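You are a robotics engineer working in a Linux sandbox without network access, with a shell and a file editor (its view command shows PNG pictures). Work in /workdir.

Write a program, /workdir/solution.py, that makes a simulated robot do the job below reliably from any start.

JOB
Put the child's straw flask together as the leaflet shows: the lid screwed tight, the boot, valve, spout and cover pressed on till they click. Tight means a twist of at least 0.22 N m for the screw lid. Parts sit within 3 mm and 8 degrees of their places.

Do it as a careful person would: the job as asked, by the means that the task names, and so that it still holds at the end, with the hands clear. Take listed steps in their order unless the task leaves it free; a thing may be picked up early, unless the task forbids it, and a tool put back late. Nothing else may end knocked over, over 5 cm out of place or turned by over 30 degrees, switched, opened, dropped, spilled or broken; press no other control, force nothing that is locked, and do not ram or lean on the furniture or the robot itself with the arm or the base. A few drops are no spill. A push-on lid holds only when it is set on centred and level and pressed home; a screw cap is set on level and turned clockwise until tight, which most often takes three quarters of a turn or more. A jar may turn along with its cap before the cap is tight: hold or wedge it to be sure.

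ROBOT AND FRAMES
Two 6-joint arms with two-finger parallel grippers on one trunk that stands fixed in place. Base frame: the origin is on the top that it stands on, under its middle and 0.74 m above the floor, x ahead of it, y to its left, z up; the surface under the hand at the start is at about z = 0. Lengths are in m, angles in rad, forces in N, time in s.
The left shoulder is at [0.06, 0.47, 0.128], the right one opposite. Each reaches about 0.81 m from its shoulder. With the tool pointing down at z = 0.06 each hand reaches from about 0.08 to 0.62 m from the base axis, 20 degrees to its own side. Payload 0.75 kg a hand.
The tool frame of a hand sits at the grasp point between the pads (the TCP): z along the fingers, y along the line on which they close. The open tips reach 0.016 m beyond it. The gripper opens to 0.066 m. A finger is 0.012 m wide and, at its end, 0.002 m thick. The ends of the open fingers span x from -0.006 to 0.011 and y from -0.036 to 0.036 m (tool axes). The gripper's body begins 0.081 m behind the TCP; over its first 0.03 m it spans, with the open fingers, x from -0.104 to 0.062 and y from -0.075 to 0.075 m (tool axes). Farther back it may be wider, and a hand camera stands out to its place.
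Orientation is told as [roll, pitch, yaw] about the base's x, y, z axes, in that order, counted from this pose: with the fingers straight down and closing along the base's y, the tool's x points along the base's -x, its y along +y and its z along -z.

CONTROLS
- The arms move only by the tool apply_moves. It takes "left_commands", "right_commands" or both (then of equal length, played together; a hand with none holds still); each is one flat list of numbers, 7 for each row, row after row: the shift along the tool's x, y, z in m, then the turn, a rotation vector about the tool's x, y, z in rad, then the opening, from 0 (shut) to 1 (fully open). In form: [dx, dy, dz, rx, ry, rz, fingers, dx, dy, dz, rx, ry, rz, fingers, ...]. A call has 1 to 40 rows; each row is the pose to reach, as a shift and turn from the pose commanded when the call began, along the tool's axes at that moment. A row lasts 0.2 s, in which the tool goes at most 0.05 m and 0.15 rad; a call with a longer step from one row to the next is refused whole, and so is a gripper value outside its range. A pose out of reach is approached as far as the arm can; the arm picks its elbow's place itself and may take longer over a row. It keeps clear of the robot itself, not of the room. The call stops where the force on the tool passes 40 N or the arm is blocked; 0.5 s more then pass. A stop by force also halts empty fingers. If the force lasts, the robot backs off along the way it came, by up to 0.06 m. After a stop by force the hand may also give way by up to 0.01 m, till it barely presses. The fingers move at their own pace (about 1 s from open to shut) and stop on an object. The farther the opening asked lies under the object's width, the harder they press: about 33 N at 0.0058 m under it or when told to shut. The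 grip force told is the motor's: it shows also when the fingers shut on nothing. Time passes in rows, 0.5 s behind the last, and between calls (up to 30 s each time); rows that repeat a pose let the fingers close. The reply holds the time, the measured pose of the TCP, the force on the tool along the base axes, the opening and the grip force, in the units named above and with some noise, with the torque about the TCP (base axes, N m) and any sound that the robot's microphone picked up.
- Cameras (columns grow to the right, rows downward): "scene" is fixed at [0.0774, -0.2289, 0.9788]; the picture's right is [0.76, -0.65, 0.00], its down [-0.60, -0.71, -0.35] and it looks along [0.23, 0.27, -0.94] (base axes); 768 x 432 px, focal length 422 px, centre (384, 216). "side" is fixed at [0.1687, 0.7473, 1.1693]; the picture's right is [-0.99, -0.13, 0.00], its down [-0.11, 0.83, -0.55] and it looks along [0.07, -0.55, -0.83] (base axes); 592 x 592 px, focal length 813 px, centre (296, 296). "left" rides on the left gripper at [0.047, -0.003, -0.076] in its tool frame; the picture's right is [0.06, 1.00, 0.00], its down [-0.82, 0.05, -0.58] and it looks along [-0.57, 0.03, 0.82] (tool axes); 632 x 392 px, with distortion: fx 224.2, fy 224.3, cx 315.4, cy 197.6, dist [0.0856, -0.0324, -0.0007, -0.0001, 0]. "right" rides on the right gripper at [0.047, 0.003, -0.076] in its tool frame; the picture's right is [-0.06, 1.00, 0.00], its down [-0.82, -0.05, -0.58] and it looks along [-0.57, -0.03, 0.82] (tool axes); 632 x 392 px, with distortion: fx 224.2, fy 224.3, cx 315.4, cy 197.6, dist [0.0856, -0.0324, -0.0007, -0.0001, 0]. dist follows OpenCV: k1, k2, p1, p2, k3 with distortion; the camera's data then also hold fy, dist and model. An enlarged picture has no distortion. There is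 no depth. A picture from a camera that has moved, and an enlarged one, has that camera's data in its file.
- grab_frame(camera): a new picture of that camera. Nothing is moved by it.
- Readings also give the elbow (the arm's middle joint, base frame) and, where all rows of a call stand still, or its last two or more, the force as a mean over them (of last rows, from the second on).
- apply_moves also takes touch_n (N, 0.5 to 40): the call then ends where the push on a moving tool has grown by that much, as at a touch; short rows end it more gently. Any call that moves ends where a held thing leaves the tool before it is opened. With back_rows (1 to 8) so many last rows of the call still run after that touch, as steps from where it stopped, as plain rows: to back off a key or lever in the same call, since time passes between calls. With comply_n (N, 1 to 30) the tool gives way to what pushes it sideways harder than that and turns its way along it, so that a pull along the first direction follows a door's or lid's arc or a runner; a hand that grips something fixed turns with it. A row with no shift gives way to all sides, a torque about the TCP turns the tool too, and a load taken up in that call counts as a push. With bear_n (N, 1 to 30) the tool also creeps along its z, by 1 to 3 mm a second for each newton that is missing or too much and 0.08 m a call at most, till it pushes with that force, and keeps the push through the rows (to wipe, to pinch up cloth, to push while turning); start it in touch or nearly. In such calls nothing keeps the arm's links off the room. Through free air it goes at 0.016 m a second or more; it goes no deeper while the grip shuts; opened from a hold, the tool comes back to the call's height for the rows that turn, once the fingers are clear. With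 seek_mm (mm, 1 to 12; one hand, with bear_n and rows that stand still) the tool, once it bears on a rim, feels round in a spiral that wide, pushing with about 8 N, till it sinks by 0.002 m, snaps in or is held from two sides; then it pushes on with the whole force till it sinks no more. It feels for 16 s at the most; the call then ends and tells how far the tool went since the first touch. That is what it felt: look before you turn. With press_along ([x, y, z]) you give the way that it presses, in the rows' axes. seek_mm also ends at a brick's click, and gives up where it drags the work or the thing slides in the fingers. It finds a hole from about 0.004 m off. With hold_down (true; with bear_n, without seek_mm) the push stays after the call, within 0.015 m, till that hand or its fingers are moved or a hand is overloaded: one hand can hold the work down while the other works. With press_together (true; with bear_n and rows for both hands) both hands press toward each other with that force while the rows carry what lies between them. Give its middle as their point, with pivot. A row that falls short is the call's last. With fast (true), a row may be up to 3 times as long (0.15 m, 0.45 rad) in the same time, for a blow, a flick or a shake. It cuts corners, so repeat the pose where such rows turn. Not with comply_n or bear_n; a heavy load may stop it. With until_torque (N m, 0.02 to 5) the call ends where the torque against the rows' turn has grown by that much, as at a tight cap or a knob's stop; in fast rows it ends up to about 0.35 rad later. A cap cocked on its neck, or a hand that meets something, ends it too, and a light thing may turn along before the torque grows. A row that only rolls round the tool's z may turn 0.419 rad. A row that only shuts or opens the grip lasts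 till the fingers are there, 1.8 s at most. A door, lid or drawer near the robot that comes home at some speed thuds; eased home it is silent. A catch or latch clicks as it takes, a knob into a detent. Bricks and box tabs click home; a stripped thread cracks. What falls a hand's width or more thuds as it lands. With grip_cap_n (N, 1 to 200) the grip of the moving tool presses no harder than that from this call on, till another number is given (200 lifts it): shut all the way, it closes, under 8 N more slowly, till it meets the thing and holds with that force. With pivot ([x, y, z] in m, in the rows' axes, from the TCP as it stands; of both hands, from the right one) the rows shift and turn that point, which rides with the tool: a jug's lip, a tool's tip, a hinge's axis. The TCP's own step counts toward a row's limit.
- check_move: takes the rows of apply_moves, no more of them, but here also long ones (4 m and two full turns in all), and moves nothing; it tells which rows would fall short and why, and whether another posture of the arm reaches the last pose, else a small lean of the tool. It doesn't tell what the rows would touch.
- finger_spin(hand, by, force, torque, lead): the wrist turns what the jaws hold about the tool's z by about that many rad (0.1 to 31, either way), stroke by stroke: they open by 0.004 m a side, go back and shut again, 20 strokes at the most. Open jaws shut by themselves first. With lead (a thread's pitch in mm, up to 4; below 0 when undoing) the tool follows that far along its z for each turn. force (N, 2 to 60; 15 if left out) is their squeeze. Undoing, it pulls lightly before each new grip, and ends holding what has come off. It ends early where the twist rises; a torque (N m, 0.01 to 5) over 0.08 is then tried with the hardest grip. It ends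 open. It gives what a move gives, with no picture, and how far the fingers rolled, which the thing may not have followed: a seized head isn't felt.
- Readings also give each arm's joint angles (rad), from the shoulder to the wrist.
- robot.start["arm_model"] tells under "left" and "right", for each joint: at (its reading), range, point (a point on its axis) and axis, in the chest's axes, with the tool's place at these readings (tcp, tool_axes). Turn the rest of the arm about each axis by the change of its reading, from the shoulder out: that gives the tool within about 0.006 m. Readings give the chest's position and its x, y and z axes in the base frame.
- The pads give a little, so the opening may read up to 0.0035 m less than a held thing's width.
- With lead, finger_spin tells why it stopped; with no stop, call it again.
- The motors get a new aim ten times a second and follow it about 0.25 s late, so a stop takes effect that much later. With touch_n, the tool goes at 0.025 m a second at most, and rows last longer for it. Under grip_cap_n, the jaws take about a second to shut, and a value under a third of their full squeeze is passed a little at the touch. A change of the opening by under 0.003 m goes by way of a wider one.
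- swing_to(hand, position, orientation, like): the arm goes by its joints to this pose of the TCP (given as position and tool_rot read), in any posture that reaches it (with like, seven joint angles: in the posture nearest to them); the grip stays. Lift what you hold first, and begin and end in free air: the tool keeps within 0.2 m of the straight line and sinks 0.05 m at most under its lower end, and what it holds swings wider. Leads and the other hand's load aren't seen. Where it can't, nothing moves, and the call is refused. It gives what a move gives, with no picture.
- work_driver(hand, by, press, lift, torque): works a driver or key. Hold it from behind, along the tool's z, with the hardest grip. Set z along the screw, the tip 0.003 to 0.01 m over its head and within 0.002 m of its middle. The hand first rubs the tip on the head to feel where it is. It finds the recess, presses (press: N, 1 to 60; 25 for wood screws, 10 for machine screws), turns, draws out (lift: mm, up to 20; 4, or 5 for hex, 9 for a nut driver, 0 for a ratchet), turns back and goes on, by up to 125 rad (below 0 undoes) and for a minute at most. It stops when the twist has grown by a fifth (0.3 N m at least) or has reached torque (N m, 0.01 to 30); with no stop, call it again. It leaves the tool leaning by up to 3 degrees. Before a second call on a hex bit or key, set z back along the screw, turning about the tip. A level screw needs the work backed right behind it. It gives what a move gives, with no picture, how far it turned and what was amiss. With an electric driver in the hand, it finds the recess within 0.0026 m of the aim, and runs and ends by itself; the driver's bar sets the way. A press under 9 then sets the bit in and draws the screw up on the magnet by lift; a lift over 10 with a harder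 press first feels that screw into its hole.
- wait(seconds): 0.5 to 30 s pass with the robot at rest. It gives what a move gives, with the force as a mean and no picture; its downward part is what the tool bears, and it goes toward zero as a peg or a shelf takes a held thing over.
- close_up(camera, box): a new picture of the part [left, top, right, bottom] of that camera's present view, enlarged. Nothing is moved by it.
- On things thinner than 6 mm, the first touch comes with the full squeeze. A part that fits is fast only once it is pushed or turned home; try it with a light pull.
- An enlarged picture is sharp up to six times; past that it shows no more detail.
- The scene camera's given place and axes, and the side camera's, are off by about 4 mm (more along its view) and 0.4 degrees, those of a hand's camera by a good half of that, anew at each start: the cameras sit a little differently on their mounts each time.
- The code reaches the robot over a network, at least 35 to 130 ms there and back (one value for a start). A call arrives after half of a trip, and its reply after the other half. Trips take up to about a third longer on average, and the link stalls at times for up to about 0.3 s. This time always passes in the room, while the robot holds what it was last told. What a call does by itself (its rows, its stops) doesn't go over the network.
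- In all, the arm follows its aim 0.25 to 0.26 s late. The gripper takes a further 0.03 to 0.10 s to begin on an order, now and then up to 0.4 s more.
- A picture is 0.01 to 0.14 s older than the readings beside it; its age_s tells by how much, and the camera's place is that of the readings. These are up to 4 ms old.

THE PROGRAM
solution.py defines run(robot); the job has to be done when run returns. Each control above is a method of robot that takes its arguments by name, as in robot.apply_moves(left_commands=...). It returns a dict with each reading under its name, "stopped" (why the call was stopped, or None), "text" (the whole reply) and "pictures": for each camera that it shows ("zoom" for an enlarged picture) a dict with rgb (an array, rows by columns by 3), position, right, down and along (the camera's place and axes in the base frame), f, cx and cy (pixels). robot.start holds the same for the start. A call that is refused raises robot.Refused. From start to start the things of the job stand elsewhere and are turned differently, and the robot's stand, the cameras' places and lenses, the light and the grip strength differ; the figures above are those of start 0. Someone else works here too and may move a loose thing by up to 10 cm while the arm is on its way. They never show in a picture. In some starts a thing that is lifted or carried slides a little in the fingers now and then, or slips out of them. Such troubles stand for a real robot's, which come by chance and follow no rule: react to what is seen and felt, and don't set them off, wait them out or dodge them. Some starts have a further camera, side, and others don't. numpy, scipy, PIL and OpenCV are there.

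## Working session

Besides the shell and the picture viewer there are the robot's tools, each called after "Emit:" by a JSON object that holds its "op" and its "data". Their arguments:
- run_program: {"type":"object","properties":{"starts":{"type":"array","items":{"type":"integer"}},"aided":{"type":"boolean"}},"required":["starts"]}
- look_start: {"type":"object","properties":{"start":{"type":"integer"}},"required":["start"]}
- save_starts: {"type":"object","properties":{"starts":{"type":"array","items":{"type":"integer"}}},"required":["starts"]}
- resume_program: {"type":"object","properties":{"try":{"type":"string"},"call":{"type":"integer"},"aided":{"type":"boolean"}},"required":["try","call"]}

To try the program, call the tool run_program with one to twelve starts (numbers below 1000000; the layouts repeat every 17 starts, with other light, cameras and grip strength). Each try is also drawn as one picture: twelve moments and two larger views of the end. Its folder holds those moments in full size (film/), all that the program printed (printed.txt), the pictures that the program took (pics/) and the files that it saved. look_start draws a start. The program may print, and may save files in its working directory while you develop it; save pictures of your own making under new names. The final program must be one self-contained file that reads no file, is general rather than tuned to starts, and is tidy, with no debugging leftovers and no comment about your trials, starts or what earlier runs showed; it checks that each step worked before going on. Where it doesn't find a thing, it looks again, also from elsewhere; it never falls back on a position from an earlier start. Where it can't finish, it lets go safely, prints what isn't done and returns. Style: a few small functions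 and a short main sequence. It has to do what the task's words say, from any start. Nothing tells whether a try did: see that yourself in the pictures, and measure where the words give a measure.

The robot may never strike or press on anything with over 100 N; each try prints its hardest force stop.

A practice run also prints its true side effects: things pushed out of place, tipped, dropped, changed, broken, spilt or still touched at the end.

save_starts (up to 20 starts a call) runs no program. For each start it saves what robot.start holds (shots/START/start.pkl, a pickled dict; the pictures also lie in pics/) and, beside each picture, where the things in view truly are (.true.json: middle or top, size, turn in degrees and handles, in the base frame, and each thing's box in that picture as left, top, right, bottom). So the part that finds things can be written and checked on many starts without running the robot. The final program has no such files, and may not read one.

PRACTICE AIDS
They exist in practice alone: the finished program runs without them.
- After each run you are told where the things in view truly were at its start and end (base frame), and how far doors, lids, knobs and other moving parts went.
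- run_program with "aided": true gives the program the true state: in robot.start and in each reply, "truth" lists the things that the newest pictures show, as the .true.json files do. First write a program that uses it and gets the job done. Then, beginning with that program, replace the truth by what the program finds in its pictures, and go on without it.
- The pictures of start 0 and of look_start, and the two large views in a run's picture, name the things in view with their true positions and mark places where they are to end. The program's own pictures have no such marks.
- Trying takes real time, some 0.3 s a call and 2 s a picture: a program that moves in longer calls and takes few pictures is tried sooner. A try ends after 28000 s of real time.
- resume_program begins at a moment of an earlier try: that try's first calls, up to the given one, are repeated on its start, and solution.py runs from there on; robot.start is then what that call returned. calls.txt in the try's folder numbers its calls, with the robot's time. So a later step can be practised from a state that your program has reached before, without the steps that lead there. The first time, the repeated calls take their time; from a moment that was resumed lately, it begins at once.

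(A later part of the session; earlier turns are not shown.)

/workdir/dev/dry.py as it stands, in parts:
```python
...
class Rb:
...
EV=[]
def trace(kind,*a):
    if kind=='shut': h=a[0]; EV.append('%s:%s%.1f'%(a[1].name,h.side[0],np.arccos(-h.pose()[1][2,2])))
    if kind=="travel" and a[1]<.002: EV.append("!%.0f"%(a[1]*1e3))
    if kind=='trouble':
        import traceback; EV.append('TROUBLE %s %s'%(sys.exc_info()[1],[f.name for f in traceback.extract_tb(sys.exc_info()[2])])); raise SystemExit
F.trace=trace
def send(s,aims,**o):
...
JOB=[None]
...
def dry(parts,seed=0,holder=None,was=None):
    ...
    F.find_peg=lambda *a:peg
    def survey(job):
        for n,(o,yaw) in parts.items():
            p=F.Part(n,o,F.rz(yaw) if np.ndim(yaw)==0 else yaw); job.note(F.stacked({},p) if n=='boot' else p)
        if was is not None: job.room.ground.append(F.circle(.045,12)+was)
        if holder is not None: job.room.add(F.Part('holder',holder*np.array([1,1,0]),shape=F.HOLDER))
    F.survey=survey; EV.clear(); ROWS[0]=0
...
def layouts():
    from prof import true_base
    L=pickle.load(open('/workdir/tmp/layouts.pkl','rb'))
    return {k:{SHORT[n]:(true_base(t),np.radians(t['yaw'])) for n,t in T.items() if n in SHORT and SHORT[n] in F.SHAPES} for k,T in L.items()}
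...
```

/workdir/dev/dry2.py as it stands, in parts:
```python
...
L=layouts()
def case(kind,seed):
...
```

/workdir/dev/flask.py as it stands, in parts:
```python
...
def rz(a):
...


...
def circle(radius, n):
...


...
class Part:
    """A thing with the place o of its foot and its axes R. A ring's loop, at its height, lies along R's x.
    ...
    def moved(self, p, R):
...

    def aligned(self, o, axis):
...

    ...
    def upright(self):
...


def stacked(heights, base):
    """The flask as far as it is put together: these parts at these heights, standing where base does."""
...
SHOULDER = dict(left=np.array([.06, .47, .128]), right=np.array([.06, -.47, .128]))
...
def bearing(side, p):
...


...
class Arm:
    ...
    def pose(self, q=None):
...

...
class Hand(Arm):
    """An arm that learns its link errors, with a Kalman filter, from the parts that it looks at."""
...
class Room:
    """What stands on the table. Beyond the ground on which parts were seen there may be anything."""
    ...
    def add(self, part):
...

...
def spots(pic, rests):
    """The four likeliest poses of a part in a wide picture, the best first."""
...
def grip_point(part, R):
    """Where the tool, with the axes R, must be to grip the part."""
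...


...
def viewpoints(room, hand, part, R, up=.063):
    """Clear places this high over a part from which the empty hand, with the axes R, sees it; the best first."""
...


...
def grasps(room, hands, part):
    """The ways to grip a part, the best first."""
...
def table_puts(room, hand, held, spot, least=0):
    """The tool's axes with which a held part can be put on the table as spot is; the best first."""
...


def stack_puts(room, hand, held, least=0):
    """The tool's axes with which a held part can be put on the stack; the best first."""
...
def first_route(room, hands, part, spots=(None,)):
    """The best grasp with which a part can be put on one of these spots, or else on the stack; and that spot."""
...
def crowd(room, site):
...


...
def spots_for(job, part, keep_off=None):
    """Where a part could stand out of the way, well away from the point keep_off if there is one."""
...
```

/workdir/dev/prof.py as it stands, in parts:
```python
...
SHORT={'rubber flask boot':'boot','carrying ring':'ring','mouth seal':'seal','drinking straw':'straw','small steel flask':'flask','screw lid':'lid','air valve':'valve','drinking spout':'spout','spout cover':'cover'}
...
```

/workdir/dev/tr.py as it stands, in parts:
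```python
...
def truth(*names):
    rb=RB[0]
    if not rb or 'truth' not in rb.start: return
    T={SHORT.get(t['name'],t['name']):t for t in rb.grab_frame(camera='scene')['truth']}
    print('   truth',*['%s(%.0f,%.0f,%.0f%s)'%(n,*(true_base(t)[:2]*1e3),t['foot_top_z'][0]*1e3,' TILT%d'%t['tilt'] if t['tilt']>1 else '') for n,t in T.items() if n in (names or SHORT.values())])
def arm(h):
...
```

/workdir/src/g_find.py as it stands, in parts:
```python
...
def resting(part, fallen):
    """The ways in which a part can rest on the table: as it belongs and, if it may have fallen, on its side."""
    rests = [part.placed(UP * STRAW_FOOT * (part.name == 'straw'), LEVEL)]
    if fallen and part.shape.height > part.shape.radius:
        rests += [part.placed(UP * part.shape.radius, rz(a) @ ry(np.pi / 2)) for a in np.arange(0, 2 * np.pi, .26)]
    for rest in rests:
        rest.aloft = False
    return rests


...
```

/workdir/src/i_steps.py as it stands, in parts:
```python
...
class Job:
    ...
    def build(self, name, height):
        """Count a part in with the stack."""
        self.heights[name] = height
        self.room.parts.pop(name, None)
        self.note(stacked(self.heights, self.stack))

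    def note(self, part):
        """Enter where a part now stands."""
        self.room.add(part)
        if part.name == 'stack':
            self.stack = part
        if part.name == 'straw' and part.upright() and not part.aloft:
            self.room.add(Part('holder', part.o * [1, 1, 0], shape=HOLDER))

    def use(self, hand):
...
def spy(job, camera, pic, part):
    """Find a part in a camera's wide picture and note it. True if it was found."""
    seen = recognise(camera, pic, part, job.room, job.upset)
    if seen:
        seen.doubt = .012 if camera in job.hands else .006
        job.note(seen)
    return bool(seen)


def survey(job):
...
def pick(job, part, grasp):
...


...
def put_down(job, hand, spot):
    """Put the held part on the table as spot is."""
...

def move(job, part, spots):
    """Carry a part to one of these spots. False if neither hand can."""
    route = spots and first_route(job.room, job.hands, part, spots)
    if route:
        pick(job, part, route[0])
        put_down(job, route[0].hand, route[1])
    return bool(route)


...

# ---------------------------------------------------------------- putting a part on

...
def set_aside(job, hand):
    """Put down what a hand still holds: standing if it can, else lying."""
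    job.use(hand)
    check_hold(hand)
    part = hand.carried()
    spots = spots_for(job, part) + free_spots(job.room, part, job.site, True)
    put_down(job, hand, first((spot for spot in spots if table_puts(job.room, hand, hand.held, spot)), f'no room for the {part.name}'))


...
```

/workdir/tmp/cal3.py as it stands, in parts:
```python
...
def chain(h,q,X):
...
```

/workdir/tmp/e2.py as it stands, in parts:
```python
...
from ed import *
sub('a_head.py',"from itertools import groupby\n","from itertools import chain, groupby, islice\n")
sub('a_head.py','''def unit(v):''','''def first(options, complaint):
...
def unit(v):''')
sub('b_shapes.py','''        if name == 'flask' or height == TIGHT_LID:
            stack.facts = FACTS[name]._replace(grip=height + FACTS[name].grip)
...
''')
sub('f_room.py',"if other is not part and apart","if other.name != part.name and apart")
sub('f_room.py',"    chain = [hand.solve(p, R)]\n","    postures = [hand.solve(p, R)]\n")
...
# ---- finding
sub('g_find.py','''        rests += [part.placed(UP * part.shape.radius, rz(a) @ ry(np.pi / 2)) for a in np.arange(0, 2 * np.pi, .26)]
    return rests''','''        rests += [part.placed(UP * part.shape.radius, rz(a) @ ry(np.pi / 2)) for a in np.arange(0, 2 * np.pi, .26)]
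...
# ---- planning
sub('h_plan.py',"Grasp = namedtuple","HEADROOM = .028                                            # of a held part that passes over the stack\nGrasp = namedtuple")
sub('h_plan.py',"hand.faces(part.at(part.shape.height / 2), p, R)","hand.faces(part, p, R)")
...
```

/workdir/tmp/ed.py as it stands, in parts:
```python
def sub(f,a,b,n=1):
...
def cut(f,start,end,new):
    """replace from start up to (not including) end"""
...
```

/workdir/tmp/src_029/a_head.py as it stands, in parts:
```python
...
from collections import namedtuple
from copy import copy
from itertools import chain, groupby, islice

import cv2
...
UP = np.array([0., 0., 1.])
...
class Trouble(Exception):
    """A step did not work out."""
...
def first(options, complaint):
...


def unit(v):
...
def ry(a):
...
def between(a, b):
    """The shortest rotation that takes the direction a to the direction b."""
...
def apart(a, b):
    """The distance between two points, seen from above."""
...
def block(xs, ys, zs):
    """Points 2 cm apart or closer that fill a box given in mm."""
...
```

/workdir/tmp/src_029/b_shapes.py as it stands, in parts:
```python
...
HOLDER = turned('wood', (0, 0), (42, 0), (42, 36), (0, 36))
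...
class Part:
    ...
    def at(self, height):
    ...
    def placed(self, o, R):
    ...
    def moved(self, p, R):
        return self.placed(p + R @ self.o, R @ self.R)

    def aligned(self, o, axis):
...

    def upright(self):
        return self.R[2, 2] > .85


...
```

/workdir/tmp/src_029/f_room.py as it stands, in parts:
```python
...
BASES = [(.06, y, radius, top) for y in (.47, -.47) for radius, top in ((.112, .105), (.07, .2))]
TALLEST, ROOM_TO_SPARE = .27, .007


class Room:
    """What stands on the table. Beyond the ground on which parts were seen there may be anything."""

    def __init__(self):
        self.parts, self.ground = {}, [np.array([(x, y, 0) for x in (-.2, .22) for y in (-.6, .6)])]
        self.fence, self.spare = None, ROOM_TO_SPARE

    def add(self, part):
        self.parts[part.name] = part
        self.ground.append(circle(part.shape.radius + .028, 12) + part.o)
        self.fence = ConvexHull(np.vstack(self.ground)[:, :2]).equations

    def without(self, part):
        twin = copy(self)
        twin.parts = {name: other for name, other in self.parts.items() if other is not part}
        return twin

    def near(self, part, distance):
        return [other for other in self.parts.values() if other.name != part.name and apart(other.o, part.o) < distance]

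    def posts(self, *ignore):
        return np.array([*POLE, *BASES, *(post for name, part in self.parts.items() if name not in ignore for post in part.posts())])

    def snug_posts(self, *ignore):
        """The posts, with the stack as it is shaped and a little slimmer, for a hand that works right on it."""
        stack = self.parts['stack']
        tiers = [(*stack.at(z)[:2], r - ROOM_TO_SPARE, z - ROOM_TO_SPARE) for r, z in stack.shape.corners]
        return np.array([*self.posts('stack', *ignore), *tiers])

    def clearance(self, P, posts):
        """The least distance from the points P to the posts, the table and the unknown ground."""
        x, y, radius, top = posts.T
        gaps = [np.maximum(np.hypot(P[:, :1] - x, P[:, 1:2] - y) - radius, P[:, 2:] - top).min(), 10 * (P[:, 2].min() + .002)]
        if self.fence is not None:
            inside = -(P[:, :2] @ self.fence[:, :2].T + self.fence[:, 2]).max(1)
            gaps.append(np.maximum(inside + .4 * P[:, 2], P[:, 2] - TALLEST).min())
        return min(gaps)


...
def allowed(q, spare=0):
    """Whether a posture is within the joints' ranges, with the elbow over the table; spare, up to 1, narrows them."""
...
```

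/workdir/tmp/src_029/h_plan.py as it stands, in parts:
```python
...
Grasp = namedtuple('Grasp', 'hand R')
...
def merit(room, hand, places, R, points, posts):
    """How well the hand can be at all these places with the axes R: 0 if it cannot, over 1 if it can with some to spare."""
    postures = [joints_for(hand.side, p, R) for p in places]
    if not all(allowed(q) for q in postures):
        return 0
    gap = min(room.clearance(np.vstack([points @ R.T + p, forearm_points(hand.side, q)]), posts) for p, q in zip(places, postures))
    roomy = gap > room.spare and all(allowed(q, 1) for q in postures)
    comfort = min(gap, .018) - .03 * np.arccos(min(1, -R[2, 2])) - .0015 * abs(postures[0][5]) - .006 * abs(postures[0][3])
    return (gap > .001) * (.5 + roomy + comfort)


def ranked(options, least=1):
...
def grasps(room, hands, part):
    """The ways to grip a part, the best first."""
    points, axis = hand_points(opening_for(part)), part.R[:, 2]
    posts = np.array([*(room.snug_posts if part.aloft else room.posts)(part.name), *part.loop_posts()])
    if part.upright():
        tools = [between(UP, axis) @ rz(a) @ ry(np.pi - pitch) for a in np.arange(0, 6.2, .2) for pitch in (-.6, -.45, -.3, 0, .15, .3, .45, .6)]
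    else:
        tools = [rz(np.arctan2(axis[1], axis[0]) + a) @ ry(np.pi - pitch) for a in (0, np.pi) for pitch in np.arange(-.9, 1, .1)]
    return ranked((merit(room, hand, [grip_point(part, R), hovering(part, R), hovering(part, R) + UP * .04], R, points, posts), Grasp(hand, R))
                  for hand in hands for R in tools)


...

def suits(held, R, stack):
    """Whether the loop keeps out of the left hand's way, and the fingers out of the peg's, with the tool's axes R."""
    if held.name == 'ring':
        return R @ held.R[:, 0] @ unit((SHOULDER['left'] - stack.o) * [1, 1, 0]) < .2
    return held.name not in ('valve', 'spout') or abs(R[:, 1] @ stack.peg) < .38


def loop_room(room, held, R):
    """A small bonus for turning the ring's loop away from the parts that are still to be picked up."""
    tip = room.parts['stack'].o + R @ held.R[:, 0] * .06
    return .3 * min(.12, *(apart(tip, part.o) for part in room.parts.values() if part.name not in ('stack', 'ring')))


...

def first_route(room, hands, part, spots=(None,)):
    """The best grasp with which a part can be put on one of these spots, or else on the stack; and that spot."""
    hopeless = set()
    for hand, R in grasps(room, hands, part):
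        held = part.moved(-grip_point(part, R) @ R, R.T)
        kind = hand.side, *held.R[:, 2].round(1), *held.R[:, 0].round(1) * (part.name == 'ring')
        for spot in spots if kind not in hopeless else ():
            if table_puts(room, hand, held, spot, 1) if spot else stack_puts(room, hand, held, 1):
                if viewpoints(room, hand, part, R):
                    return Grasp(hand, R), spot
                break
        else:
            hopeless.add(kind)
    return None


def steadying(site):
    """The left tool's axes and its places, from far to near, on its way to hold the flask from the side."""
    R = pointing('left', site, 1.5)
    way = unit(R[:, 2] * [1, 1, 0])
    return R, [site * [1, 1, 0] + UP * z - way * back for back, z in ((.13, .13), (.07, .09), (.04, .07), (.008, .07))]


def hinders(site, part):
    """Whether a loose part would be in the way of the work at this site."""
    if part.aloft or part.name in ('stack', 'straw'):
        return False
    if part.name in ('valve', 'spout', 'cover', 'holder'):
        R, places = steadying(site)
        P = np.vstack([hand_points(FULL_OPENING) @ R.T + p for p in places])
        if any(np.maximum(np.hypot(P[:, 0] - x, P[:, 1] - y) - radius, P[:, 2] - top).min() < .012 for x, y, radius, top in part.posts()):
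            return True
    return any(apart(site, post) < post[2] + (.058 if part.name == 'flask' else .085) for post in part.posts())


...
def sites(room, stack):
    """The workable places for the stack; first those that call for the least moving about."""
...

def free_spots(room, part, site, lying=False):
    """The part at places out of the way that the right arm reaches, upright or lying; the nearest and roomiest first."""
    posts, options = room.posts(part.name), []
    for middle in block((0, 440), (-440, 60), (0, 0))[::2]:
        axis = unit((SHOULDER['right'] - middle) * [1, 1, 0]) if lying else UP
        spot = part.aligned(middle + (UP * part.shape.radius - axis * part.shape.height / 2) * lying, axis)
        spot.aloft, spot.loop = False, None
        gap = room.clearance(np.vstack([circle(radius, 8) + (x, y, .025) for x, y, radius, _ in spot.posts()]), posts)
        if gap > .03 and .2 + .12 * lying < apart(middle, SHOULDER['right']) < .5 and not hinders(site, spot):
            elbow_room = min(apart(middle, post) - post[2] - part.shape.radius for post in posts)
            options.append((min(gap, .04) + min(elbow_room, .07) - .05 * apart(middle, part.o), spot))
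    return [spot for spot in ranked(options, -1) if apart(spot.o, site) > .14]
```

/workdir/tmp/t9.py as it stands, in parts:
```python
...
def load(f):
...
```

```bash
cd /workdir && export OMP_NUM_THREADS=1 OPENBLAS_NUM_THREADS=1; cat > tmp/d4.py <<'E'
import sys; sys.path.insert(0,'/workdir/dev')
from dry2 import *
def why(kind,seed):
    k,n,parts,gap=case(kind,seed)
    ev,job,t=dry(parts,seed,L[k]['straw'][0],L[k][n][0])
    if 'TROUBLE' not in ev: print(kind,seed,'ok'); return
    name=ev.split('TROUBLE')[1].split('[')[0].split()[-1]; room=job.room; room.spare=F.ROOM_TO_SPARE
    print(kind,seed,ev.split('TROUBLE')[1][:40],'site',(job.site[:2]*1e3).round(),' '.join('%s(%.0f,%.0f%s)'%(m,*p.o[:2]*1e3,'' if p.upright() else ' L%.1f'%np.arctan2(p.R[1,2],p.R[0,2])) for m,p in room.parts.items()),'crowd',[p.name for p in F.crowd(room,job.site)])
    if name not in room.parts: return
    part=room.parts[name]; spots=F.spots_for(job,part)
    for h in job.hands:
        G=F.grasps(room,[h],part); V=[g for g in G if F.viewpoints(room,h,part,g.R)]
        held=lambda g:part.moved(-F.grip_point(part,g.R)@g.R,g.R.T)
        print('   ',h.side,'grasps',len(G),'with views',len(V),'spots',len(spots),'puts',sum(any(F.table_puts(room,h,held(g),s,1) for s in spots[:3]) for g in V[:12]),'stack',sum(bool(F.stack_puts(room,h,held(g),1)) for g in G[:20]) if h.side=='right' else '')
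for a in sys.argv[1:]: why({'m':'move','l':'lie'}[a[0]],int(a[1:]))
E
(python3 tmp/d4.py m33 m38 l2 l7 l12 l20 l21 > tmp/o1 2>&1 &); python3 tmp/d4.py l27 l29 l36 l39 l22 l6; sleep 20; cat tmp/o1
```

```text
no hand gets at the flask
lie 27  no hand gets at the flask ['attempt', ' site [ 300. -160.] ring(195,224) straw(284,-339) holder(284,-339) flask(364,94 L-0.9) cover(144,-85) stack(300,-160) lid(40,-160) valve(200,-0) seal(120,0) spout(160,-200) crowd []
    left grasps 0 with views 0 spots 9 puts 0 stack 
    right grasps 0 with views 0 spots 9 puts 0 stack 0
no hand can bring the lid
lie 29  no hand can bring the lid ['attempt', ' site [ 277. -233.] stack(277,-233) straw(391,-336) holder(391,-336) lid(139,-341) valve(293,-130) spout(111,-16) cover(140,-180) crowd []
    left grasps 0 with views 0 spots 12 puts 0 stack 
    right grasps 0 with views 0 spots 12 puts 0 stack 0
the place for the work does not come clear
lie 36  the place for the work does not come cl site [ 220. -140.] seal(126,164) straw(216,-187 L3.0) lid(239,-256) cover(81,-275) holder(249,-361) spout(0,-160) valve(-0,-240) stack(220,-140) ring(200,0) crowd ['ring']
no hand gets at the cover
lie 39  no hand gets at the cover ['attempt', ' site [ 240. -160.] stack(74,-323) ring(88,198) seal(224,136) straw(284,-371) holder(284,-371) flask(176,-219) spout(235,-284) cover(217,11 L1.3) lid(60,-140) valve(-0,-240) crowd ['cover']
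    left grasps 26 with views 26 spots 0 puts 0 stack 
    right grasps 7 with views 7 spots 0 puts 0 stack 0
no hand can bring the valve
lie 22  no hand can bring the valve ['attempt', site [ 200. -160.] holder(284,-371) spout(235,-284) cover(60,-140) stack(200,-160) valve(222,-14 L-1.9) crowd []
    left grasps 16 with views 16 spots 12 puts 0 stack 
    right grasps 8 with views 8 spots 12 puts 0 stack 0
no hand can bring the straw
lie 6  no hand can bring the straw ['attempt', site [ 180. -120.] valve(307,-392) spout(291,-119) cover(257,-215) holder(209,-406) stack(178,-120) straw(150,84 L-1.7) crowd []
    left grasps 5 with views 4 spots 0 puts 0 stack 
    right grasps 7 with views 6 spots 0 puts 0 stack 0
the place for the work does not come clear
move 33  the place for the work does not come cl site [ 180. -140.] stack(154,-209) ring(138,173) seal(243,374) straw(110,-323) holder(110,-323) lid(171,264) valve(254,47) spout(-74,-100) cover(97,-32) flask(20,-180) crowd ['cover']
no hand gets at the ring
move 38  no hand gets at the ring ['attempt', 'm site [ 180. -160.] ring(221,383) seal(248,-69) straw(233,-423) holder(233,-423) lid(35,-200) valve(316,-165) spout(303,41) cover(262,-271) stack(180,-160) crowd []
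    left grasps 0 with views 0 spots 6 puts 0 stack 
    right grasps 0 with views 0 spots 6 puts 0 stack 0
no hand can bring the cover
lie 2  no hand can bring the cover ['attempt', site [ 180. -140.] holder(249,-361) cover(17,-117 L-1.5) stack(178,-140) crowd []
    left grasps 0 with views 0 spots 12 puts 0 stack 
    right grasps 3 with views 3 spots 12 puts 0 stack 0
no hand gets at the ring
lie 7  no hand gets at the ring ['attempt', 'm site [180. -80.] ring(261,311) seal(373,141) straw(370,-302) holder(370,-302) lid(271,-166) valve(346,-75) spout(317,7) cover(111,-196 L-2.4) stack(180,-80) crowd []
    left grasps 73 with views 73 spots 12 puts 0 stack 
    right grasps 0 with views 0 spots 12 puts 0 stack 0
no hand gets at the lid
lie 12  no hand gets at the lid ['attempt', 'mo site [ 180. -220.] straw(391,-336) holder(391,-336) lid(139,-341) valve(293,-130) spout(189,39 L0.7) cover(235,-8) stack(180,-220) crowd []
    left grasps 0 with views 0 spots 12 puts 0 stack 
    right grasps 0 with views 0 spots 12 puts 0 stack 0
no hand gets at the cover
lie 20  no hand gets at the cover ['attempt', ' site [ 267. -178.] stack(265,-178) holder(386,-318) cover(214,-438 L2.2) crowd []
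    left grasps 0 with views 0 spots 12 puts 0 stack 
    right grasps 0 with views 0 spots 12 puts 0 stack 0
no hand can bring the straw
lie 21  no hand can bring the straw ['attempt', site [ 180. -160.] straw(309,-266 L-0.0) spout(303,41) holder(233,-423) cover(20,-260) valve(300,-60) stack(178,-160) crowd []
    left grasps 0 with views 0 spots 0 puts 0 stack 
    right grasps 0 with views 0 spots 0 puts 0 stack 0
```

```bash
cd /workdir && python3 - <<'E'
import sys; sys.path.insert(0,'dev')
from dry import *
import pickle,cv2
T=pickle.load(open('tmp/layouts.pkl','rb'))
im=np.full((3*420,6*270,3),255,np.uint8)
for k in sorted(T):
    ox,oy=(k%6)*270,(k//6)*420
    def px(x,y): return int(ox+(x+.15)*260),int(oy+210-y*260)
    cv2.rectangle(im,(ox,oy),(ox+269,oy+419),(200,200,200)); cv2.putText(im,str(k),(ox+4,oy+16),0,.5,(0,0,0))
    for y in (.47,-.47): cv2.circle(im,px(.06,y),29,(90,90,90),-1)
    cv2.circle(im,px(0,0),13,(90,90,90),-1)
    room=F.Room()
    for n,(o,yaw) in layouts()[k].items():
        p=F.Part(n,o,F.rz(yaw)); room.add(p); cv2.circle(im,px(*o[:2]),int(p.shape.radius*260)+1,(0,140,0),-1); cv2.putText(im,n[:2],px(o[0]+.02,o[1]),0,.35,(0,0,0))
    G=np.vstack(room.ground)[:,:2]; H=G[F.ConvexHull(G).vertices]; cv2.polylines(im,[np.array([px(*h) for h in H])],True,(255,0,0))
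    for n,t in T[k].items():
        if n in SHORT and SHORT[n] in F.SHAPES: continue
        R=F.rz(np.radians(t['yaw'])); c=[np.array(t['centre'])+R@(np.array(t['size'])*[a,b,0]/2) for a,b in((1,1),(1,-1),(-1,-1),(-1,1))]
        cv2.polylines(im,[np.array([px(*h[:2]) for h in c])],True,(0,0,255)); cv2.putText(im,'%d'%(t['foot_top_z'][1]*1e3),px(*t['centre'][:2]),0,.35,(0,0,255))
cv2.imwrite('tmp/b.png',im)
E
```

```text
(no output)
```

View /workdir/tmp/b.png

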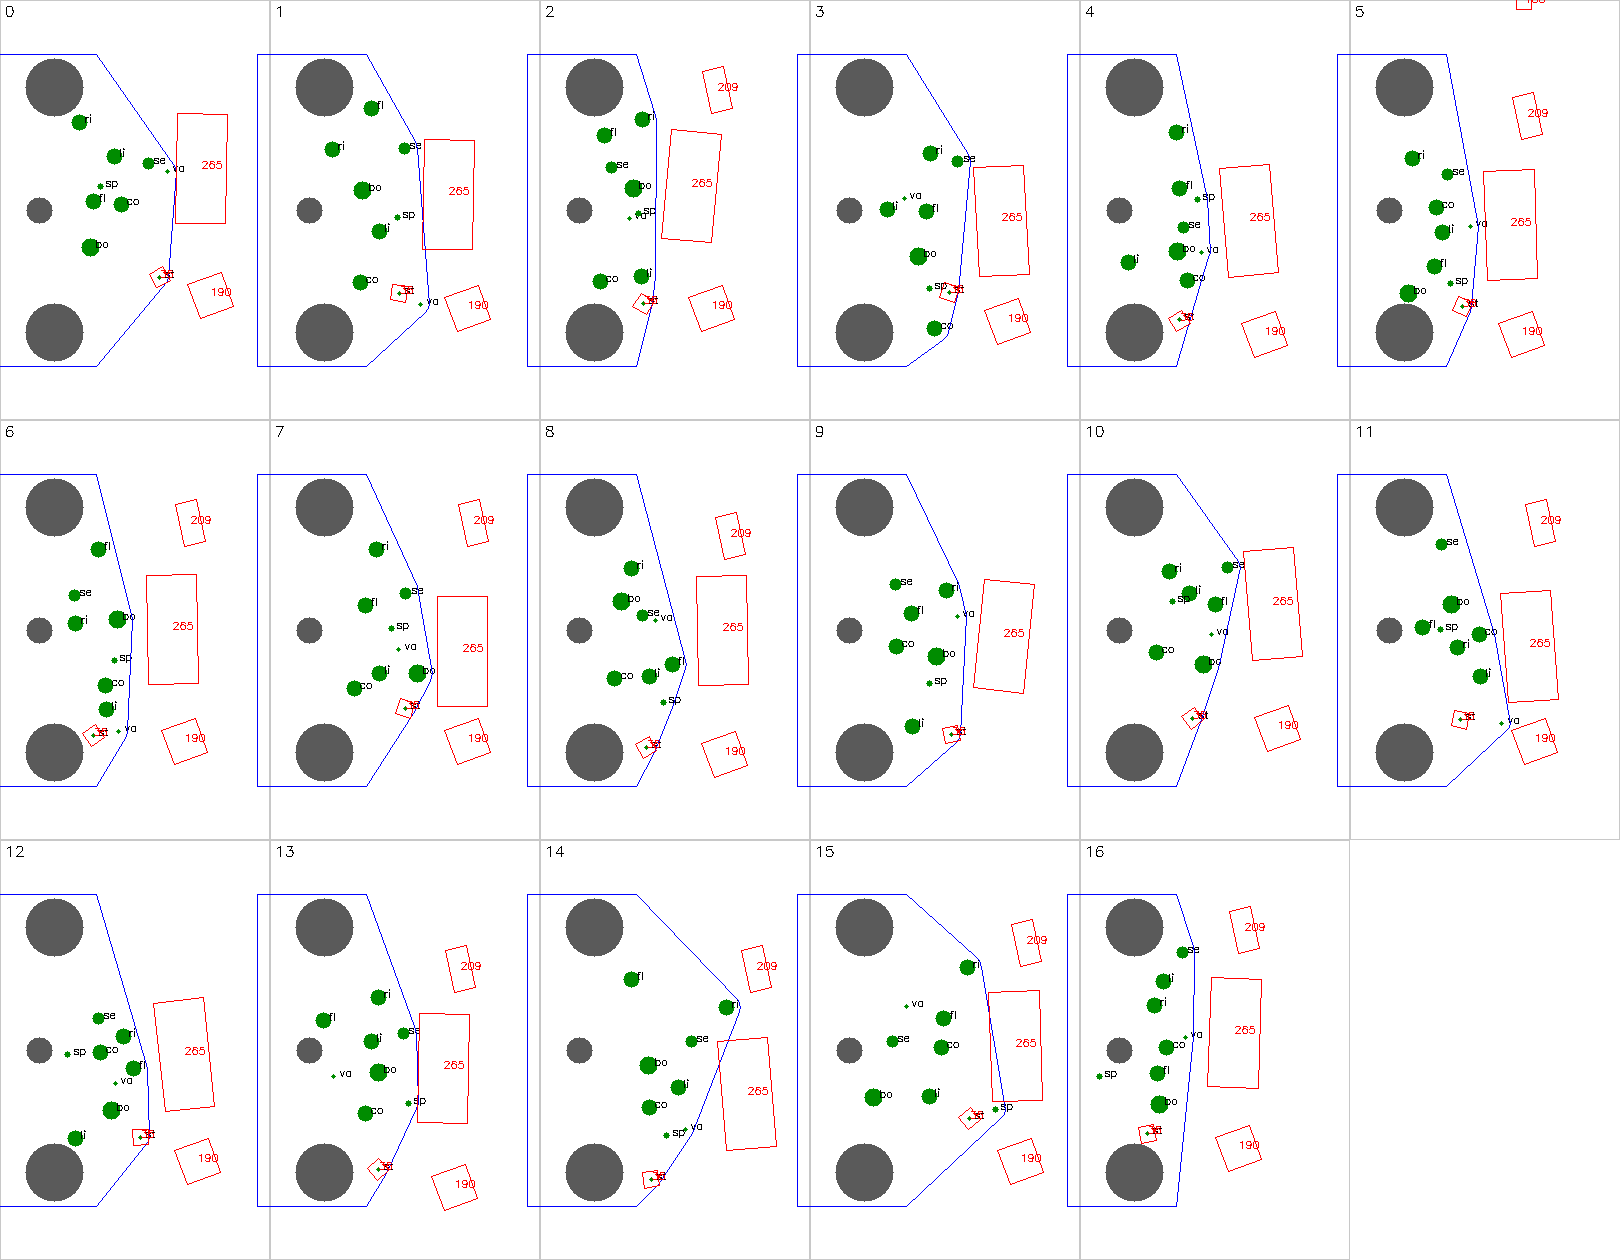

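```bash
cd /workdir && export OMP_NUM_THREADS=1 OPENBLAS_NUM_THREADS=1; cat > tmp/d5.py <<'E'
import sys; sys.path.insert(0,'/workdir/dev')
from dry import *
H=dict(flask=.004,ring=.094,seal=.1115,lid=.106,straw=.021,valve=.138,spout=.138)
right=F.Hand(Rb(),'right')
for name in sys.argv[1:]:
  for site,pegaz in (((.2,-.14,0),0),((.28,-.2,0),2)):
    hs={}
    for n,z in H.items():
        if n==name: break
        hs[n]=z
    st=F.stacked(hs,F.Part('boot',site,F.rz(-1))); st.peg=F.rz(pegaz)[:,0]
    for mid in ((.03,-.2),(.33,-.38),(.2,.02) if site[1]<-.15 else (.36,-.2)):
        out=''
        for a in np.arange(12)*np.pi/6:
            room=F.Room(); room.add(st); room.ground.append(np.array([(.45,y,0) for y in(-.4,.2)]))
            m=np.array([*mid,0]); ax=F.rz(F.bearing('right',m)+a)[:,0]; p=F.Part(name); p=p.aligned(m+F.UP*p.shape.radius-ax*p.shape.height/2,ax); room.add(p)
            r=F.first_route(room,[right],p)
            out+=' %4s'%('%.1f'%np.arcsin(-r[0].R[:,2]@ax) if r else '.' if F.grasps(room,[right],p) else 'x')
        print('%-6s'%name,site[:2],'%-14s'%str(mid),out,flush=True)
E
(python3 tmp/d5.py flask valve > tmp/o1 &) ; python3 tmp/d5.py straw spout cover; sleep 5; cat tmp/o1
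```

```text
straw  (0.2, -0.14) (0.03, -0.2)       .    .  0.4  0.4  0.4    .    .    .  0.4    .    .    .
straw  (0.2, -0.14) (0.33, -0.38)      .    .  0.4  0.4  0.4  0.4    .  0.4    .    .    .    .
straw  (0.2, -0.14) (0.36, -0.2)       .  0.4  0.4    .    .    .  0.4  0.4  0.4    .    .    .
straw  (0.28, -0.2) (0.03, -0.2)       .    .  0.3  0.3  0.3  0.3    .    .  0.3  0.3  0.3  0.3
straw  (0.28, -0.2) (0.33, -0.38)      .    .    .    .    .  0.3    .  0.3    .    .    .    .
straw  (0.28, -0.2) (0.2, 0.02)        .    .    .  0.3    .  0.3  0.3  0.3  0.3  0.3    .    .
spout  (0.2, -0.14) (0.03, -0.2)     0.2  0.2  0.2  0.2  0.2  0.2    .  0.2  0.2  0.2  0.2  0.2
spout  (0.2, -0.14) (0.33, -0.38)    0.2  0.2  0.2  0.2  0.2  0.2  0.4  0.2  0.2  0.4  0.4  0.2
spout  (0.2, -0.14) (0.36, -0.2)     0.2  0.2  0.2  0.2  0.4  0.4  0.4  0.2  0.2  0.2  0.4  0.4
spout  (0.28, -0.2) (0.03, -0.2)     0.3  0.3  0.3  0.3  0.3  0.3    .  0.3  0.3  0.3  0.3  0.3
spout  (0.28, -0.2) (0.33, -0.38)    0.3  0.3  0.4  0.4  0.3  0.3  0.4  0.3  0.3  0.4  0.4    .
spout  (0.28, -0.2) (0.2, 0.02)        .  0.3  0.3  0.3  0.4  0.3  0.4  0.3  0.3  0.3  0.3  0.3
cover  (0.2, -0.14) (0.03, -0.2)     0.3  0.3  0.3  0.3  0.3  0.3    .  0.3  0.3  0.3  0.3  0.3
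cover  (0.2, -0.14) (0.33, -0.38)    0.3  0.3  0.3  0.3  0.3  0.3  0.3  0.3  0.3  0.3  0.3    .
cover  (0.2, -0.14) (0.36, -0.2)       .  0.3  0.3  0.3  0.3  0.3  0.3  0.3  0.3  0.3  0.3  0.3
cover  (0.28, -0.2) (0.03, -0.2)     0.3  0.3  0.3  0.3  0.3  0.3    .  0.3  0.3  0.3  0.3  0.3
cover  (0.28, -0.2) (0.33, -0.38)    0.3  0.3  0.3  0.3  0.3  0.3  0.3  0.3  0.3  0.3  0.3    .
cover  (0.28, -0.2) (0.2, 0.02)        .    .  0.3  0.3  0.3  0.3  0.3  0.3  0.3  0.3  0.3    .
flask  (0.2, -0.14) (0.03, -0.2)    -0.0 -0.0 -0.0 -0.0 -0.0 -0.0    . -0.0 -0.0 -0.0 -0.0 -0.0
flask  (0.2, -0.14) (0.33, -0.38)   -0.0 -0.0 -0.0 -0.0 -0.0 -0.0  0.4 -0.0 -0.0 -0.0 -0.0 -0.0
flask  (0.2, -0.14) (0.36, -0.2)    -0.0 -0.0 -0.0 -0.0 -0.0 -0.0  0.4 -0.0 -0.0 -0.0 -0.0 -0.0
flask  (0.28, -0.2) (0.03, -0.2)     0.2  0.2  0.2  0.2  0.2  0.2    .  0.2  0.2  0.2  0.2  0.2
flask  (0.28, -0.2) (0.33, -0.38)    0.2  0.2  0.2  0.2  0.2  0.2  0.4  0.2  0.2  0.4  0.4    .
flask  (0.28, -0.2) (0.2, 0.02)        .    .  0.2  0.2  0.2  0.2  0.4  0.2  0.2  0.2  0.2    .
valve  (0.2, -0.14) (0.03, -0.2)     0.2  0.2  0.2  0.2  0.2  0.2    .  0.2  0.2  0.4  0.4  0.2
valve  (0.2, -0.14) (0.33, -0.38)    0.2  0.2  0.2  0.2  0.2  0.2    .  0.2  0.2  0.4  0.4    .
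valve  (0.2, -0.14) (0.36, -0.2)       .  0.2  0.2  0.2  0.4  0.4  0.4  0.2  0.2  0.4  0.4  0.4
valve  (0.28, -0.2) (0.03, -0.2)       .  0.3  0.3  0.3  0.3  0.3    .  0.3  0.3  0.3  0.3  0.3
valve  (0.28, -0.2) (0.33, -0.38)      .  0.3  0.4  0.4  0.3  0.3    .  0.3  0.4  0.4  0.4    .
valve  (0.28, -0.2) (0.2, 0.02)        .    .  0.3  0.4  0.4  0.3  0.4  0.3  0.3  0.3  0.3    .
```

```bash
cd /workdir && export OMP_NUM_THREADS=1 OPENBLAS_NUM_THREADS=1; python3 - <<'E'
import sys; sys.path.insert(0,'/workdir/tmp')
from ed import *
sub('a_head.py','from copy import copy\n','from copy import copy\nfrom functools import lru_cache, partial\n')
sub('b_shapes.py','''        return self.placed(p + R @ self.o, R @ self.R)
''','''        twin = self.placed(p + R @ self.o, R @ self.R)
        twin.peg = None if self.peg is None else R @ self.peg
        return twin
''')
sub('b_shapes.py','''    def upright(self):''','''    def can_lie(self):
        return self.shape.height > self.shape.radius

    def upright(self):''')
sub('g_find.py','if fallen and part.shape.height > part.shape.radius:','if fallen and part.can_lie():')
sub('f_room.py','TALLEST, ROOM_TO_SPARE = .27, .007','TALLEST, OWN_GROUND, ROOM_TO_SPARE = .27, .29, .007')
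cut('f_room.py','class Room:','    def near(','''class Room:
    """What stands on the table. Beyond the arms' own ground and that on which parts were seen there may be anything.

    Its care, up to 1, is how much of the usual margins a plan must keep.
    """

    def __init__(self):
        self.parts, self.ground = {}, [np.array([(x, y, 0) for x in (-.2, .22) for y in (-.6, .6)])]
        self.fence, self.care = None, 1

    def add(self, part):
        self.parts[part.name] = part
        self.ground += [circle(part.shape.radius + .028, 12) + end for end in (part.o, part.at(part.shape.height))]
        self.fence = ConvexHull(np.vstack(self.ground)[:, :2]).equations

    def but(self, *parts, without=()):
        """The room as it would be with these parts where they say, and without those."""
        twin = copy(self)
        twin.parts = {part.name: part for part in (*self.parts.values(), *parts) if part not in without}
        return twin

''')
sub('f_room.py','''            gaps.append(np.maximum(inside + .4 * P[:, 2], P[:, 2] - TALLEST).min())
''','''            own = np.minimum(OWN_GROUND - np.hypot(P[:, 0] - SHOULDER['left'][0], abs(P[:, 1]) - SHOULDER['left'][1]), .6 - abs(P[:, 1]))
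            gaps.append(np.maximum(np.maximum(inside, own) + .4 * P[:, 2], P[:, 2] - TALLEST).min())
''')
sub('h_plan.py','roomy = gap > room.spare and all(allowed(q, 1) for q in postures)','roomy = gap > ROOM_TO_SPARE * room.care and all(allowed(q, room.care) for q in postures)')
sub('h_plan.py','''        tools = [between(UP, axis) @ rz(a) @ ry(np.pi - pitch) for a in np.arange(0, 6.2, .2) for pitch in (-.6, -.45, -.3, 0, .15, .3, .45, .6)]
''','''        pitches = (-.6, -.45, -.3, 0, .15, .3, .45, .6) + (.75, .9) * (room.care < 1)
        tools = [between(UP, axis) @ rz(a) @ ry(np.pi - pitch) for a in np.arange(0, 6.2, .2) for pitch in pitches]
''')
cut('h_plan.py','def suits(','def loop_room(','''def suits(held, R, stack):
    """Whether, with the tool's axes R, the camera sees the work, the loop keeps out of the left hand's way and the fingers off the peg."""
    if R[2, 0] < -.4 if held.name == 'straw' else R[2, 2] > -.68:
        return False
    if held.name == 'ring':
        return R @ held.R[:, 0] @ unit((SHOULDER['left'] - stack.o) * [1, 1, 0]) < .2
    return held.name not in ('valve', 'spout') or abs(R[:, 1] @ stack.peg) < .38


''')
cut('h_plan.py','def first_route(','def steadying(','''def routes(room, hands, part, spots=(None,)):
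    """The grasps, the best first, with which a part can be put on one of these spots or else on the stack; each with its spot."""
    tried = set()
    for hand, R in grasps(room, hands, part):
        held = part.moved(-grip_point(part, R) @ R, R.T)
        kind = hand.side, *held.R[:, 2].round(1), *held.R[:, 0].round(1) * (part.name == 'ring')
        if kind not in tried and viewpoints(room, hand, part, R):
            tried.add(kind)
            for spot in spots:
                if table_puts(room, hand, held, spot, 1) if spot else stack_puts(room, hand, held, 1):
                    yield Grasp(hand, R), spot


def gets_at(room, hands, part):
    return any(viewpoints(room, hand, part, R) for hand, R in grasps(room, hands, part))


def blockers(room, hands, part):
    """The loose parts, the nearest first, that keep the hands from a part."""
    away = sorted((other for other in room.near(part, .3) if other.name not in ('holder', 'straw', part.aloft and 'stack')),
                  key=lambda other: apart(other.o, part.o))
    if not gets_at(room.but(without=away), hands, part):
        return []
    for other in away[::-1]:
        if gets_at(room.but(without=set(away) - {other}), hands, part):
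            away.remove(other)
    return away


''')
sub('h_plan.py','def hinders(site, part):','def hinders(site, part, margin=.012):')
sub('h_plan.py',"P[:, 2] - top).min() < .012 for x","P[:, 2] - top).min() < margin for x")
cut('h_plan.py','def free_spots(',None,'''def free_spots(room, part, site, lying):
    """The part, upright or lying, at scattered places out of the way; first those that are roomy, near and handy for the right arm."""
    posts, options, kept = room.posts(part.name), [], []
    for place in block((0, 440), (-440, 320), (0, 0))[::2]:
        gap = room.clearance(place[None] + UP * .02, posts) - max(part.shape.radius, lying * part.shape.height / 2)
        reach = apart(place, SHOULDER['right'])
        if gap > .03 * room.care and reach > .2 and apart(place, site) > .15 and apart(place, part.o) > .03:
            options.append((min(gap, .07) - .05 * apart(place, part.o) - .1 * (reach > .5), place))
    for place in ranked(options, -1):
        if all(apart(place, other) > .035 + .04 * lying for other in kept):
            kept.append(place)
            for axis in circle(1, 8) if lying else [UP]:
                spot = part.aligned(place + lying * (UP * part.shape.radius - axis * part.shape.height / 2), axis)
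                spot.aloft, spot.loop = False, None
                if not hinders(site, spot, .02):
                    yield spot


def spots_for(room, part, site):
    """Where a part could be put, the most wanted first: the stack at a clear site, then upright, then lying if it lies."""
    if part.name == 'stack':
        clear = (other for other in sites(room, part) if not crowd(room, other) and apart(other, part.o) > .02)
        yield from (part.aligned(other, UP) for other in islice(clear, 36))
    if part.name != 'straw':
        yield from free_spots(room, part, site, False)
    if not part.upright() and part.can_lie():
        yield from free_spots(room, part, site, True)
''')
cut('i_steps.py','def move(job','# ---------------------------------------------------------------- putting a part on','''def move(job, part, good, depth=2):
    """Carry a part to a good spot or, where no hand gets at it, carry off what is in the way. True if anything was moved."""
    spots, good = spots_for(job.room, part, job.site), lru_cache(None)(good)
    for batch in iter(lambda: list(islice(spots, 12)), []):
        for grasp, spot in routes(job.room, job.hands, part, batch):
            if good(spot):
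                pick(job, part, grasp)
                put_down(job, grasp.hand, spot)
                return True
    others = blockers(job.room, job.hands, part) if depth else []
    return any(move(job, other, lambda spot: gets_at(job.room.but(spot, without=others), job.hands, part), depth - 1) for other in others)


def make_way(job, part, good=None):
    """Move a part, to a good spot if it can be; where nothing can be done, plan with less care from now on."""
    if not (good and move(job, part, good) or move(job, part, bool)):
        job.room.care /= 2
        raise Trouble(f'no hand gets at the {part.name}')


def clear_site(job):
    """Have the stack stand where both arms can work on it, with nothing in their way."""
    for _ in range(10):
        if job.site is None or apart(job.site, job.stack.o) > .02:
            job.site = first(sites(job.room, job.stack), 'there is no room to work')
        in_the_way = crowd(job.room, job.site) if job.stack.peg is None else []
        trace('site', job.site, [part.name for part in in_the_way])
        if not in_the_way and job.stack.upright() and apart(job.site, job.stack.o) < .02:
            return
        make_way(job, in_the_way[0] if in_the_way else job.stack)
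    raise Trouble('the place for the work does not come clear')


def leads_on(job, spot):
    """Whether a part could go on the stack from this spot or, if it lies there, be stood up."""
    room = job.room.but(spot)
    standing = [] if spot.upright() else [other for other in islice(spots_for(room, spot, job.site), 12) if other.upright()]
    return any(routes(room, [job.right], spot)) or any(routes(room, job.hands, spot, standing))


def fetch(job, name):
    """Get a part into the right hand so that it can go on the stack; by way of other spots if need be."""
    for _ in range(6):
        if not job.room.parts[name].aloft:
            clear_site(job)
        part = job.room.parts[name]
        for grasp, _ in routes(job.room, [job.right], part):
            return pick(job, part, grasp)
        make_way(job, part, partial(leads_on, job))
    job.room.care /= 2
    raise Trouble(f'no hand can bring the {name}')


''')
sub('i_steps.py','''        self.heights[name] = height
''','''        self.heights[name], self.room.care = height, 1
''')
sub('i_steps.py','''        if part.name == 'straw' and part.upright() and not part.aloft:
            self.room.add(Part('holder', part.o * [1, 1, 0], shape=HOLDER))
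''','')
sub('i_steps.py','''        job.note(seen)
    return bool(seen)''','''        job.note(seen)
        if seen.name == 'straw' and seen.upright() and not seen.aloft:
            job.note(Part('holder', seen.o * [1, 1, 0], shape=HOLDER))
    return bool(seen)''')
sub('i_steps.py','''    spots = spots_for(job, part) + free_spots(job.room, part, job.site, True)
''','''    spots = chain(spots_for(job.room, part, job.site), free_spots(job.room, part, job.site, False))
''')
s=open('/workdir/dev/dry.py').read()
s=s.replace("        if holder is not None: job.room.add(F.Part('holder',holder*np.array([1,1,0]),shape=F.HOLDER))","        job.room.add(F.Part('holder',(parts['straw'][0] if holder is None else holder)*np.array([1,1,0]),shape=F.HOLDER))")
s=s.replace("        import traceback; EV","        if 'no hand' in str(sys.exc_info()[1]) and JOB[0].room.care>.1: EV.append('RELAX'); return\n        import traceback; EV")
s=s.replace("    def survey(job):\n","    def survey(job):\n        if job.room.parts: return\n")
s=s.replace("    if kind==\"travel\"","    if kind=='step': pass\n    if kind==\"travel\"")
s=s.replace("F.trace=trace","F.trace=trace; F.print=lambda *a:0")
s=s.replace("    if kind=='shut': h=a[0]; EV.append('%s:%s%.1f'%(a[1].name,h.side[0],np.arccos(-h.pose()[1][2,2])))","    if kind=='shut': h=a[0]; EV.append('%s:%s%.1f'%(a[1].name[:3],h.side[0],np.arccos(-h.pose()[1][2,2]))+('@%.0f,%.0f'%tuple(a[1].o[:2]*100) if V else ''))")
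s=s.replace("EV=[]","import os; EV=[]; V=os.environ.get('V')")
open('/workdir/dev/dry.py','w').write(s)
E
python3 dev/build.py; (python3 dev/dry2.py lie 0 40 > tmp/o2 2>&1 &) ; V=1 python3 dev/dry.py | sed 's/sta:r0.0[^ ]* swing swing/../; s/rows//' | cut -c1-300
```

```text
0 [ 195. -146.] 11s 1944  fla:r0.0@21,3 rin:l0.3@16,34 rin:r0.0@16,-0 sea:l0.0@42,18 sea:r0.0@16,-0 lid:l0.0@29,20 lid:r0.0@16,0 .. str:r0.0@46,-26 val:l0.3@50,15 val:r0.0@36,-8 spo:r0.3@24,9 cov:r0.0@32,2
1 [ 178. -160.] 11s 2020  sta:l0.0@21,8 sta:r0.0@16,0 fla:l0.0@24,39 fla:r0.0@16,-0 rin:l0.0@9,23 rin:r0.0@16,-0 sea:l0.0@37,24 sea:r0.0@16,-0 lid:r0.0@27,-8 .. str:r0.0@35,-32 val:r0.3@43,-36 spo:r0.0@34,-3 cov:r0.0@20,-28
2 [ 178. -140.] 18s 2160  spo:r0.0@23,-1 sta:l0.0@21,8 sta:r0.0@14,2 fla:l0.3@10,29 fla:r0.0@14,2 rin:l0.0@24,35 rin:r0.0@14,2 sea:r0.5@13,16 lid:r0.0@24,-26 .. str:r0.0@25,-36 val:r0.0@19,-3 spo:r0.0@2,-14 cov:r0.1@8,-28
3 [ 265. -178.] 9s 1725  fla:r0.0@30,-1 rin:l0.1@31,22 rin:r0.0@12,-12 sea:l0.3@42,19 sea:r0.0@12,-12 lid:r0.0@15,0 .. str:r0.0@39,-32 val:r0.0@21,4 spo:r0.0@31,-30 cov:r0.0@33,-45
4 [ 178. -160.] 10s 1604  sta:r0.0@22,-16 fla:r0.3@23,8 rin:l0.0@22,30 rin:r0.0@16,-0 sea:r0.0@25,-7 lid:r0.0@4,-20 .. str:r0.0@23,-42 val:r0.3@32,-16 spo:r0.3@30,4 cov:r0.0@26,-27
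5 [ 238. -160.] 13s 1938  lid:r0.0@21,-9 cov:l0.0@18,1 sta:r0.4@7,-32 fla:r0.0@18,-22 rin:r0.6@9,20 sea:r0.5@22,14 lid:r0.0@6,-14 .. str:r0.0@28,-37 val:r0.3@31,-6 spo:r0.0@24,-28 cov:l0.3@18,30 cov:r0.0@6,-14
6 [198. -80.] 15s 1782  sta:l0.0@30,4 fla:l0.3@23,31 fla:r0.0@6,-14 rin:r0.0@14,2 sea:r0.3@14,13 lid:r0.0@26,-31 .. str:r0.0@21,-41 val:r0.0@31,-39 spo:r0.0@29,-12 cov:r0.0@26,-22
7 [178. -80.] 26s 1889  sta:r0.0@42,-17 fla:r0.5@22,10 rin:l0.5@26,31 rin:r0.0@4,-16 sea:l0.4@37,14 sea:r0.0@6,-18 lid:r0.0@27,-17 .. str:r0.0@37,-30 val:r0.0@35,-8 spo:r0.0@32,1 cov:r0.0@18,-23
8 [198. -80.] 20s 1805  sta:l0.0@16,11 fla:r0.0@36,-13 rin:l0.5@20,24 rin:r0.0@4,-16 sea:r0.0@24,5 lid:r0.0@27,-18 .. str:r0.0@26,-45 val:r0.0@30,4 spo:r0.0@32,-28 cov:r0.0@14,-19
9 [ 218. -160.] 8s 1648  cov:r0.0@18,-6 sta:r0.0@34,-10 fla:r0.3@24,6 rin:l0.0@37,15 rin:r0.0@20,-0 sea:r0.5@18,17 lid:r0.0@25,-37 .. str:r0.0@40,-40 val:r0.5@42,5 spo:r0.0@31,-21 cov:r0.0@6,-14
10 [ 298. -160.] 12s 1747  sta:r0.0@33,-13 fla:r0.6@37,10 !2 rin:l0.0@20,22 rin:r0.0@14,2 sea:l0.0@42,24 sea:r0.0@14,2 lid:r0.5@27,14 .. str:r0.0@28,-34 val:r0.0@36,-2 spo:r0.3@20,11 cov:r0.0@14,-8
11 [240. 120.] 12s 443  sta:l0.0@24,10 sta:l0.0@20,12 sta:l0.0@24,12 sta:l0.0@20,12 sta:l0.0@24,12 sta:l0.0@20,12 sta:l0.0@20,16 sta:l0.0@24,16 sta:l0.0@20,16 sta:l0.0@20,12 TROUBLE the place for the work does not come clear ['attempt', 'mount', 'fetch', 'clear_site']
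12 [ 275. -233.] 9s 1440  cov:r0.0@24,-1 fla:r0.0@36,-7 rin:r0.2@33,5 sea:r0.3@23,12 lid:r0.4@14,-34 .. str:r0.0@39,-34 val:r0.0@29,-13 spo:r0.3@11,-2 cov:r0.0@10,-14
13 [ 238. -120.] 14s 1711  sta:r0.0@27,-9 fla:r0.6@6,11 !2 rin:l0.0@27,20 rin:r0.0@14,2 sea:r0.3@36,6 lid:r0.0@24,3 .. str:r0.0@27,-46 val:r0.0@10,-10 spo:r0.0@38,-21 cov:r0.0@22,-24
14 [ 198. -120.] 16s 1797  sta:r0.0@27,-6 fla:l0.0@20,27 fla:r0.0@14,2 rin:l0.3@57,16 rin:r0.0@14,2 sea:r0.3@43,3 lid:r0.0@38,-15 .. str:r0.0@28,-50 val:r0.3@41,-31 spo:r0.0@34,-33 cov:r0.0@27,-22
15 [ 198. -140.] 21s 1835  sta:r0.0@10,-18 fla:l0.4@36,12 fla:r0.0@4,-16 rin:l0.5@46,32 rin:r0.0@4,-16 sea:r0.0@17,3 lid:r0.0@31,-18 .. str:r0.0@46,-26 val:r0.6@22,17 spo:r0.0@56,-23 cov:r0.2@36,1
16 [ 178. -180.] 27s 1886  cov:r0.0@18,1 sta:r0.0@15,-21 fla:r0.0@15,-9 rin:r0.5@14,17 sea:l0.0@24,37 sea:r0.0@16,0 lid:l0.0@17,26 lid:r0.0@16,-0 .. str:r0.3@11,-32 val:r0.3@25,5 spo:r0.3@-7,-10 cov:r0.0@2,-18
```

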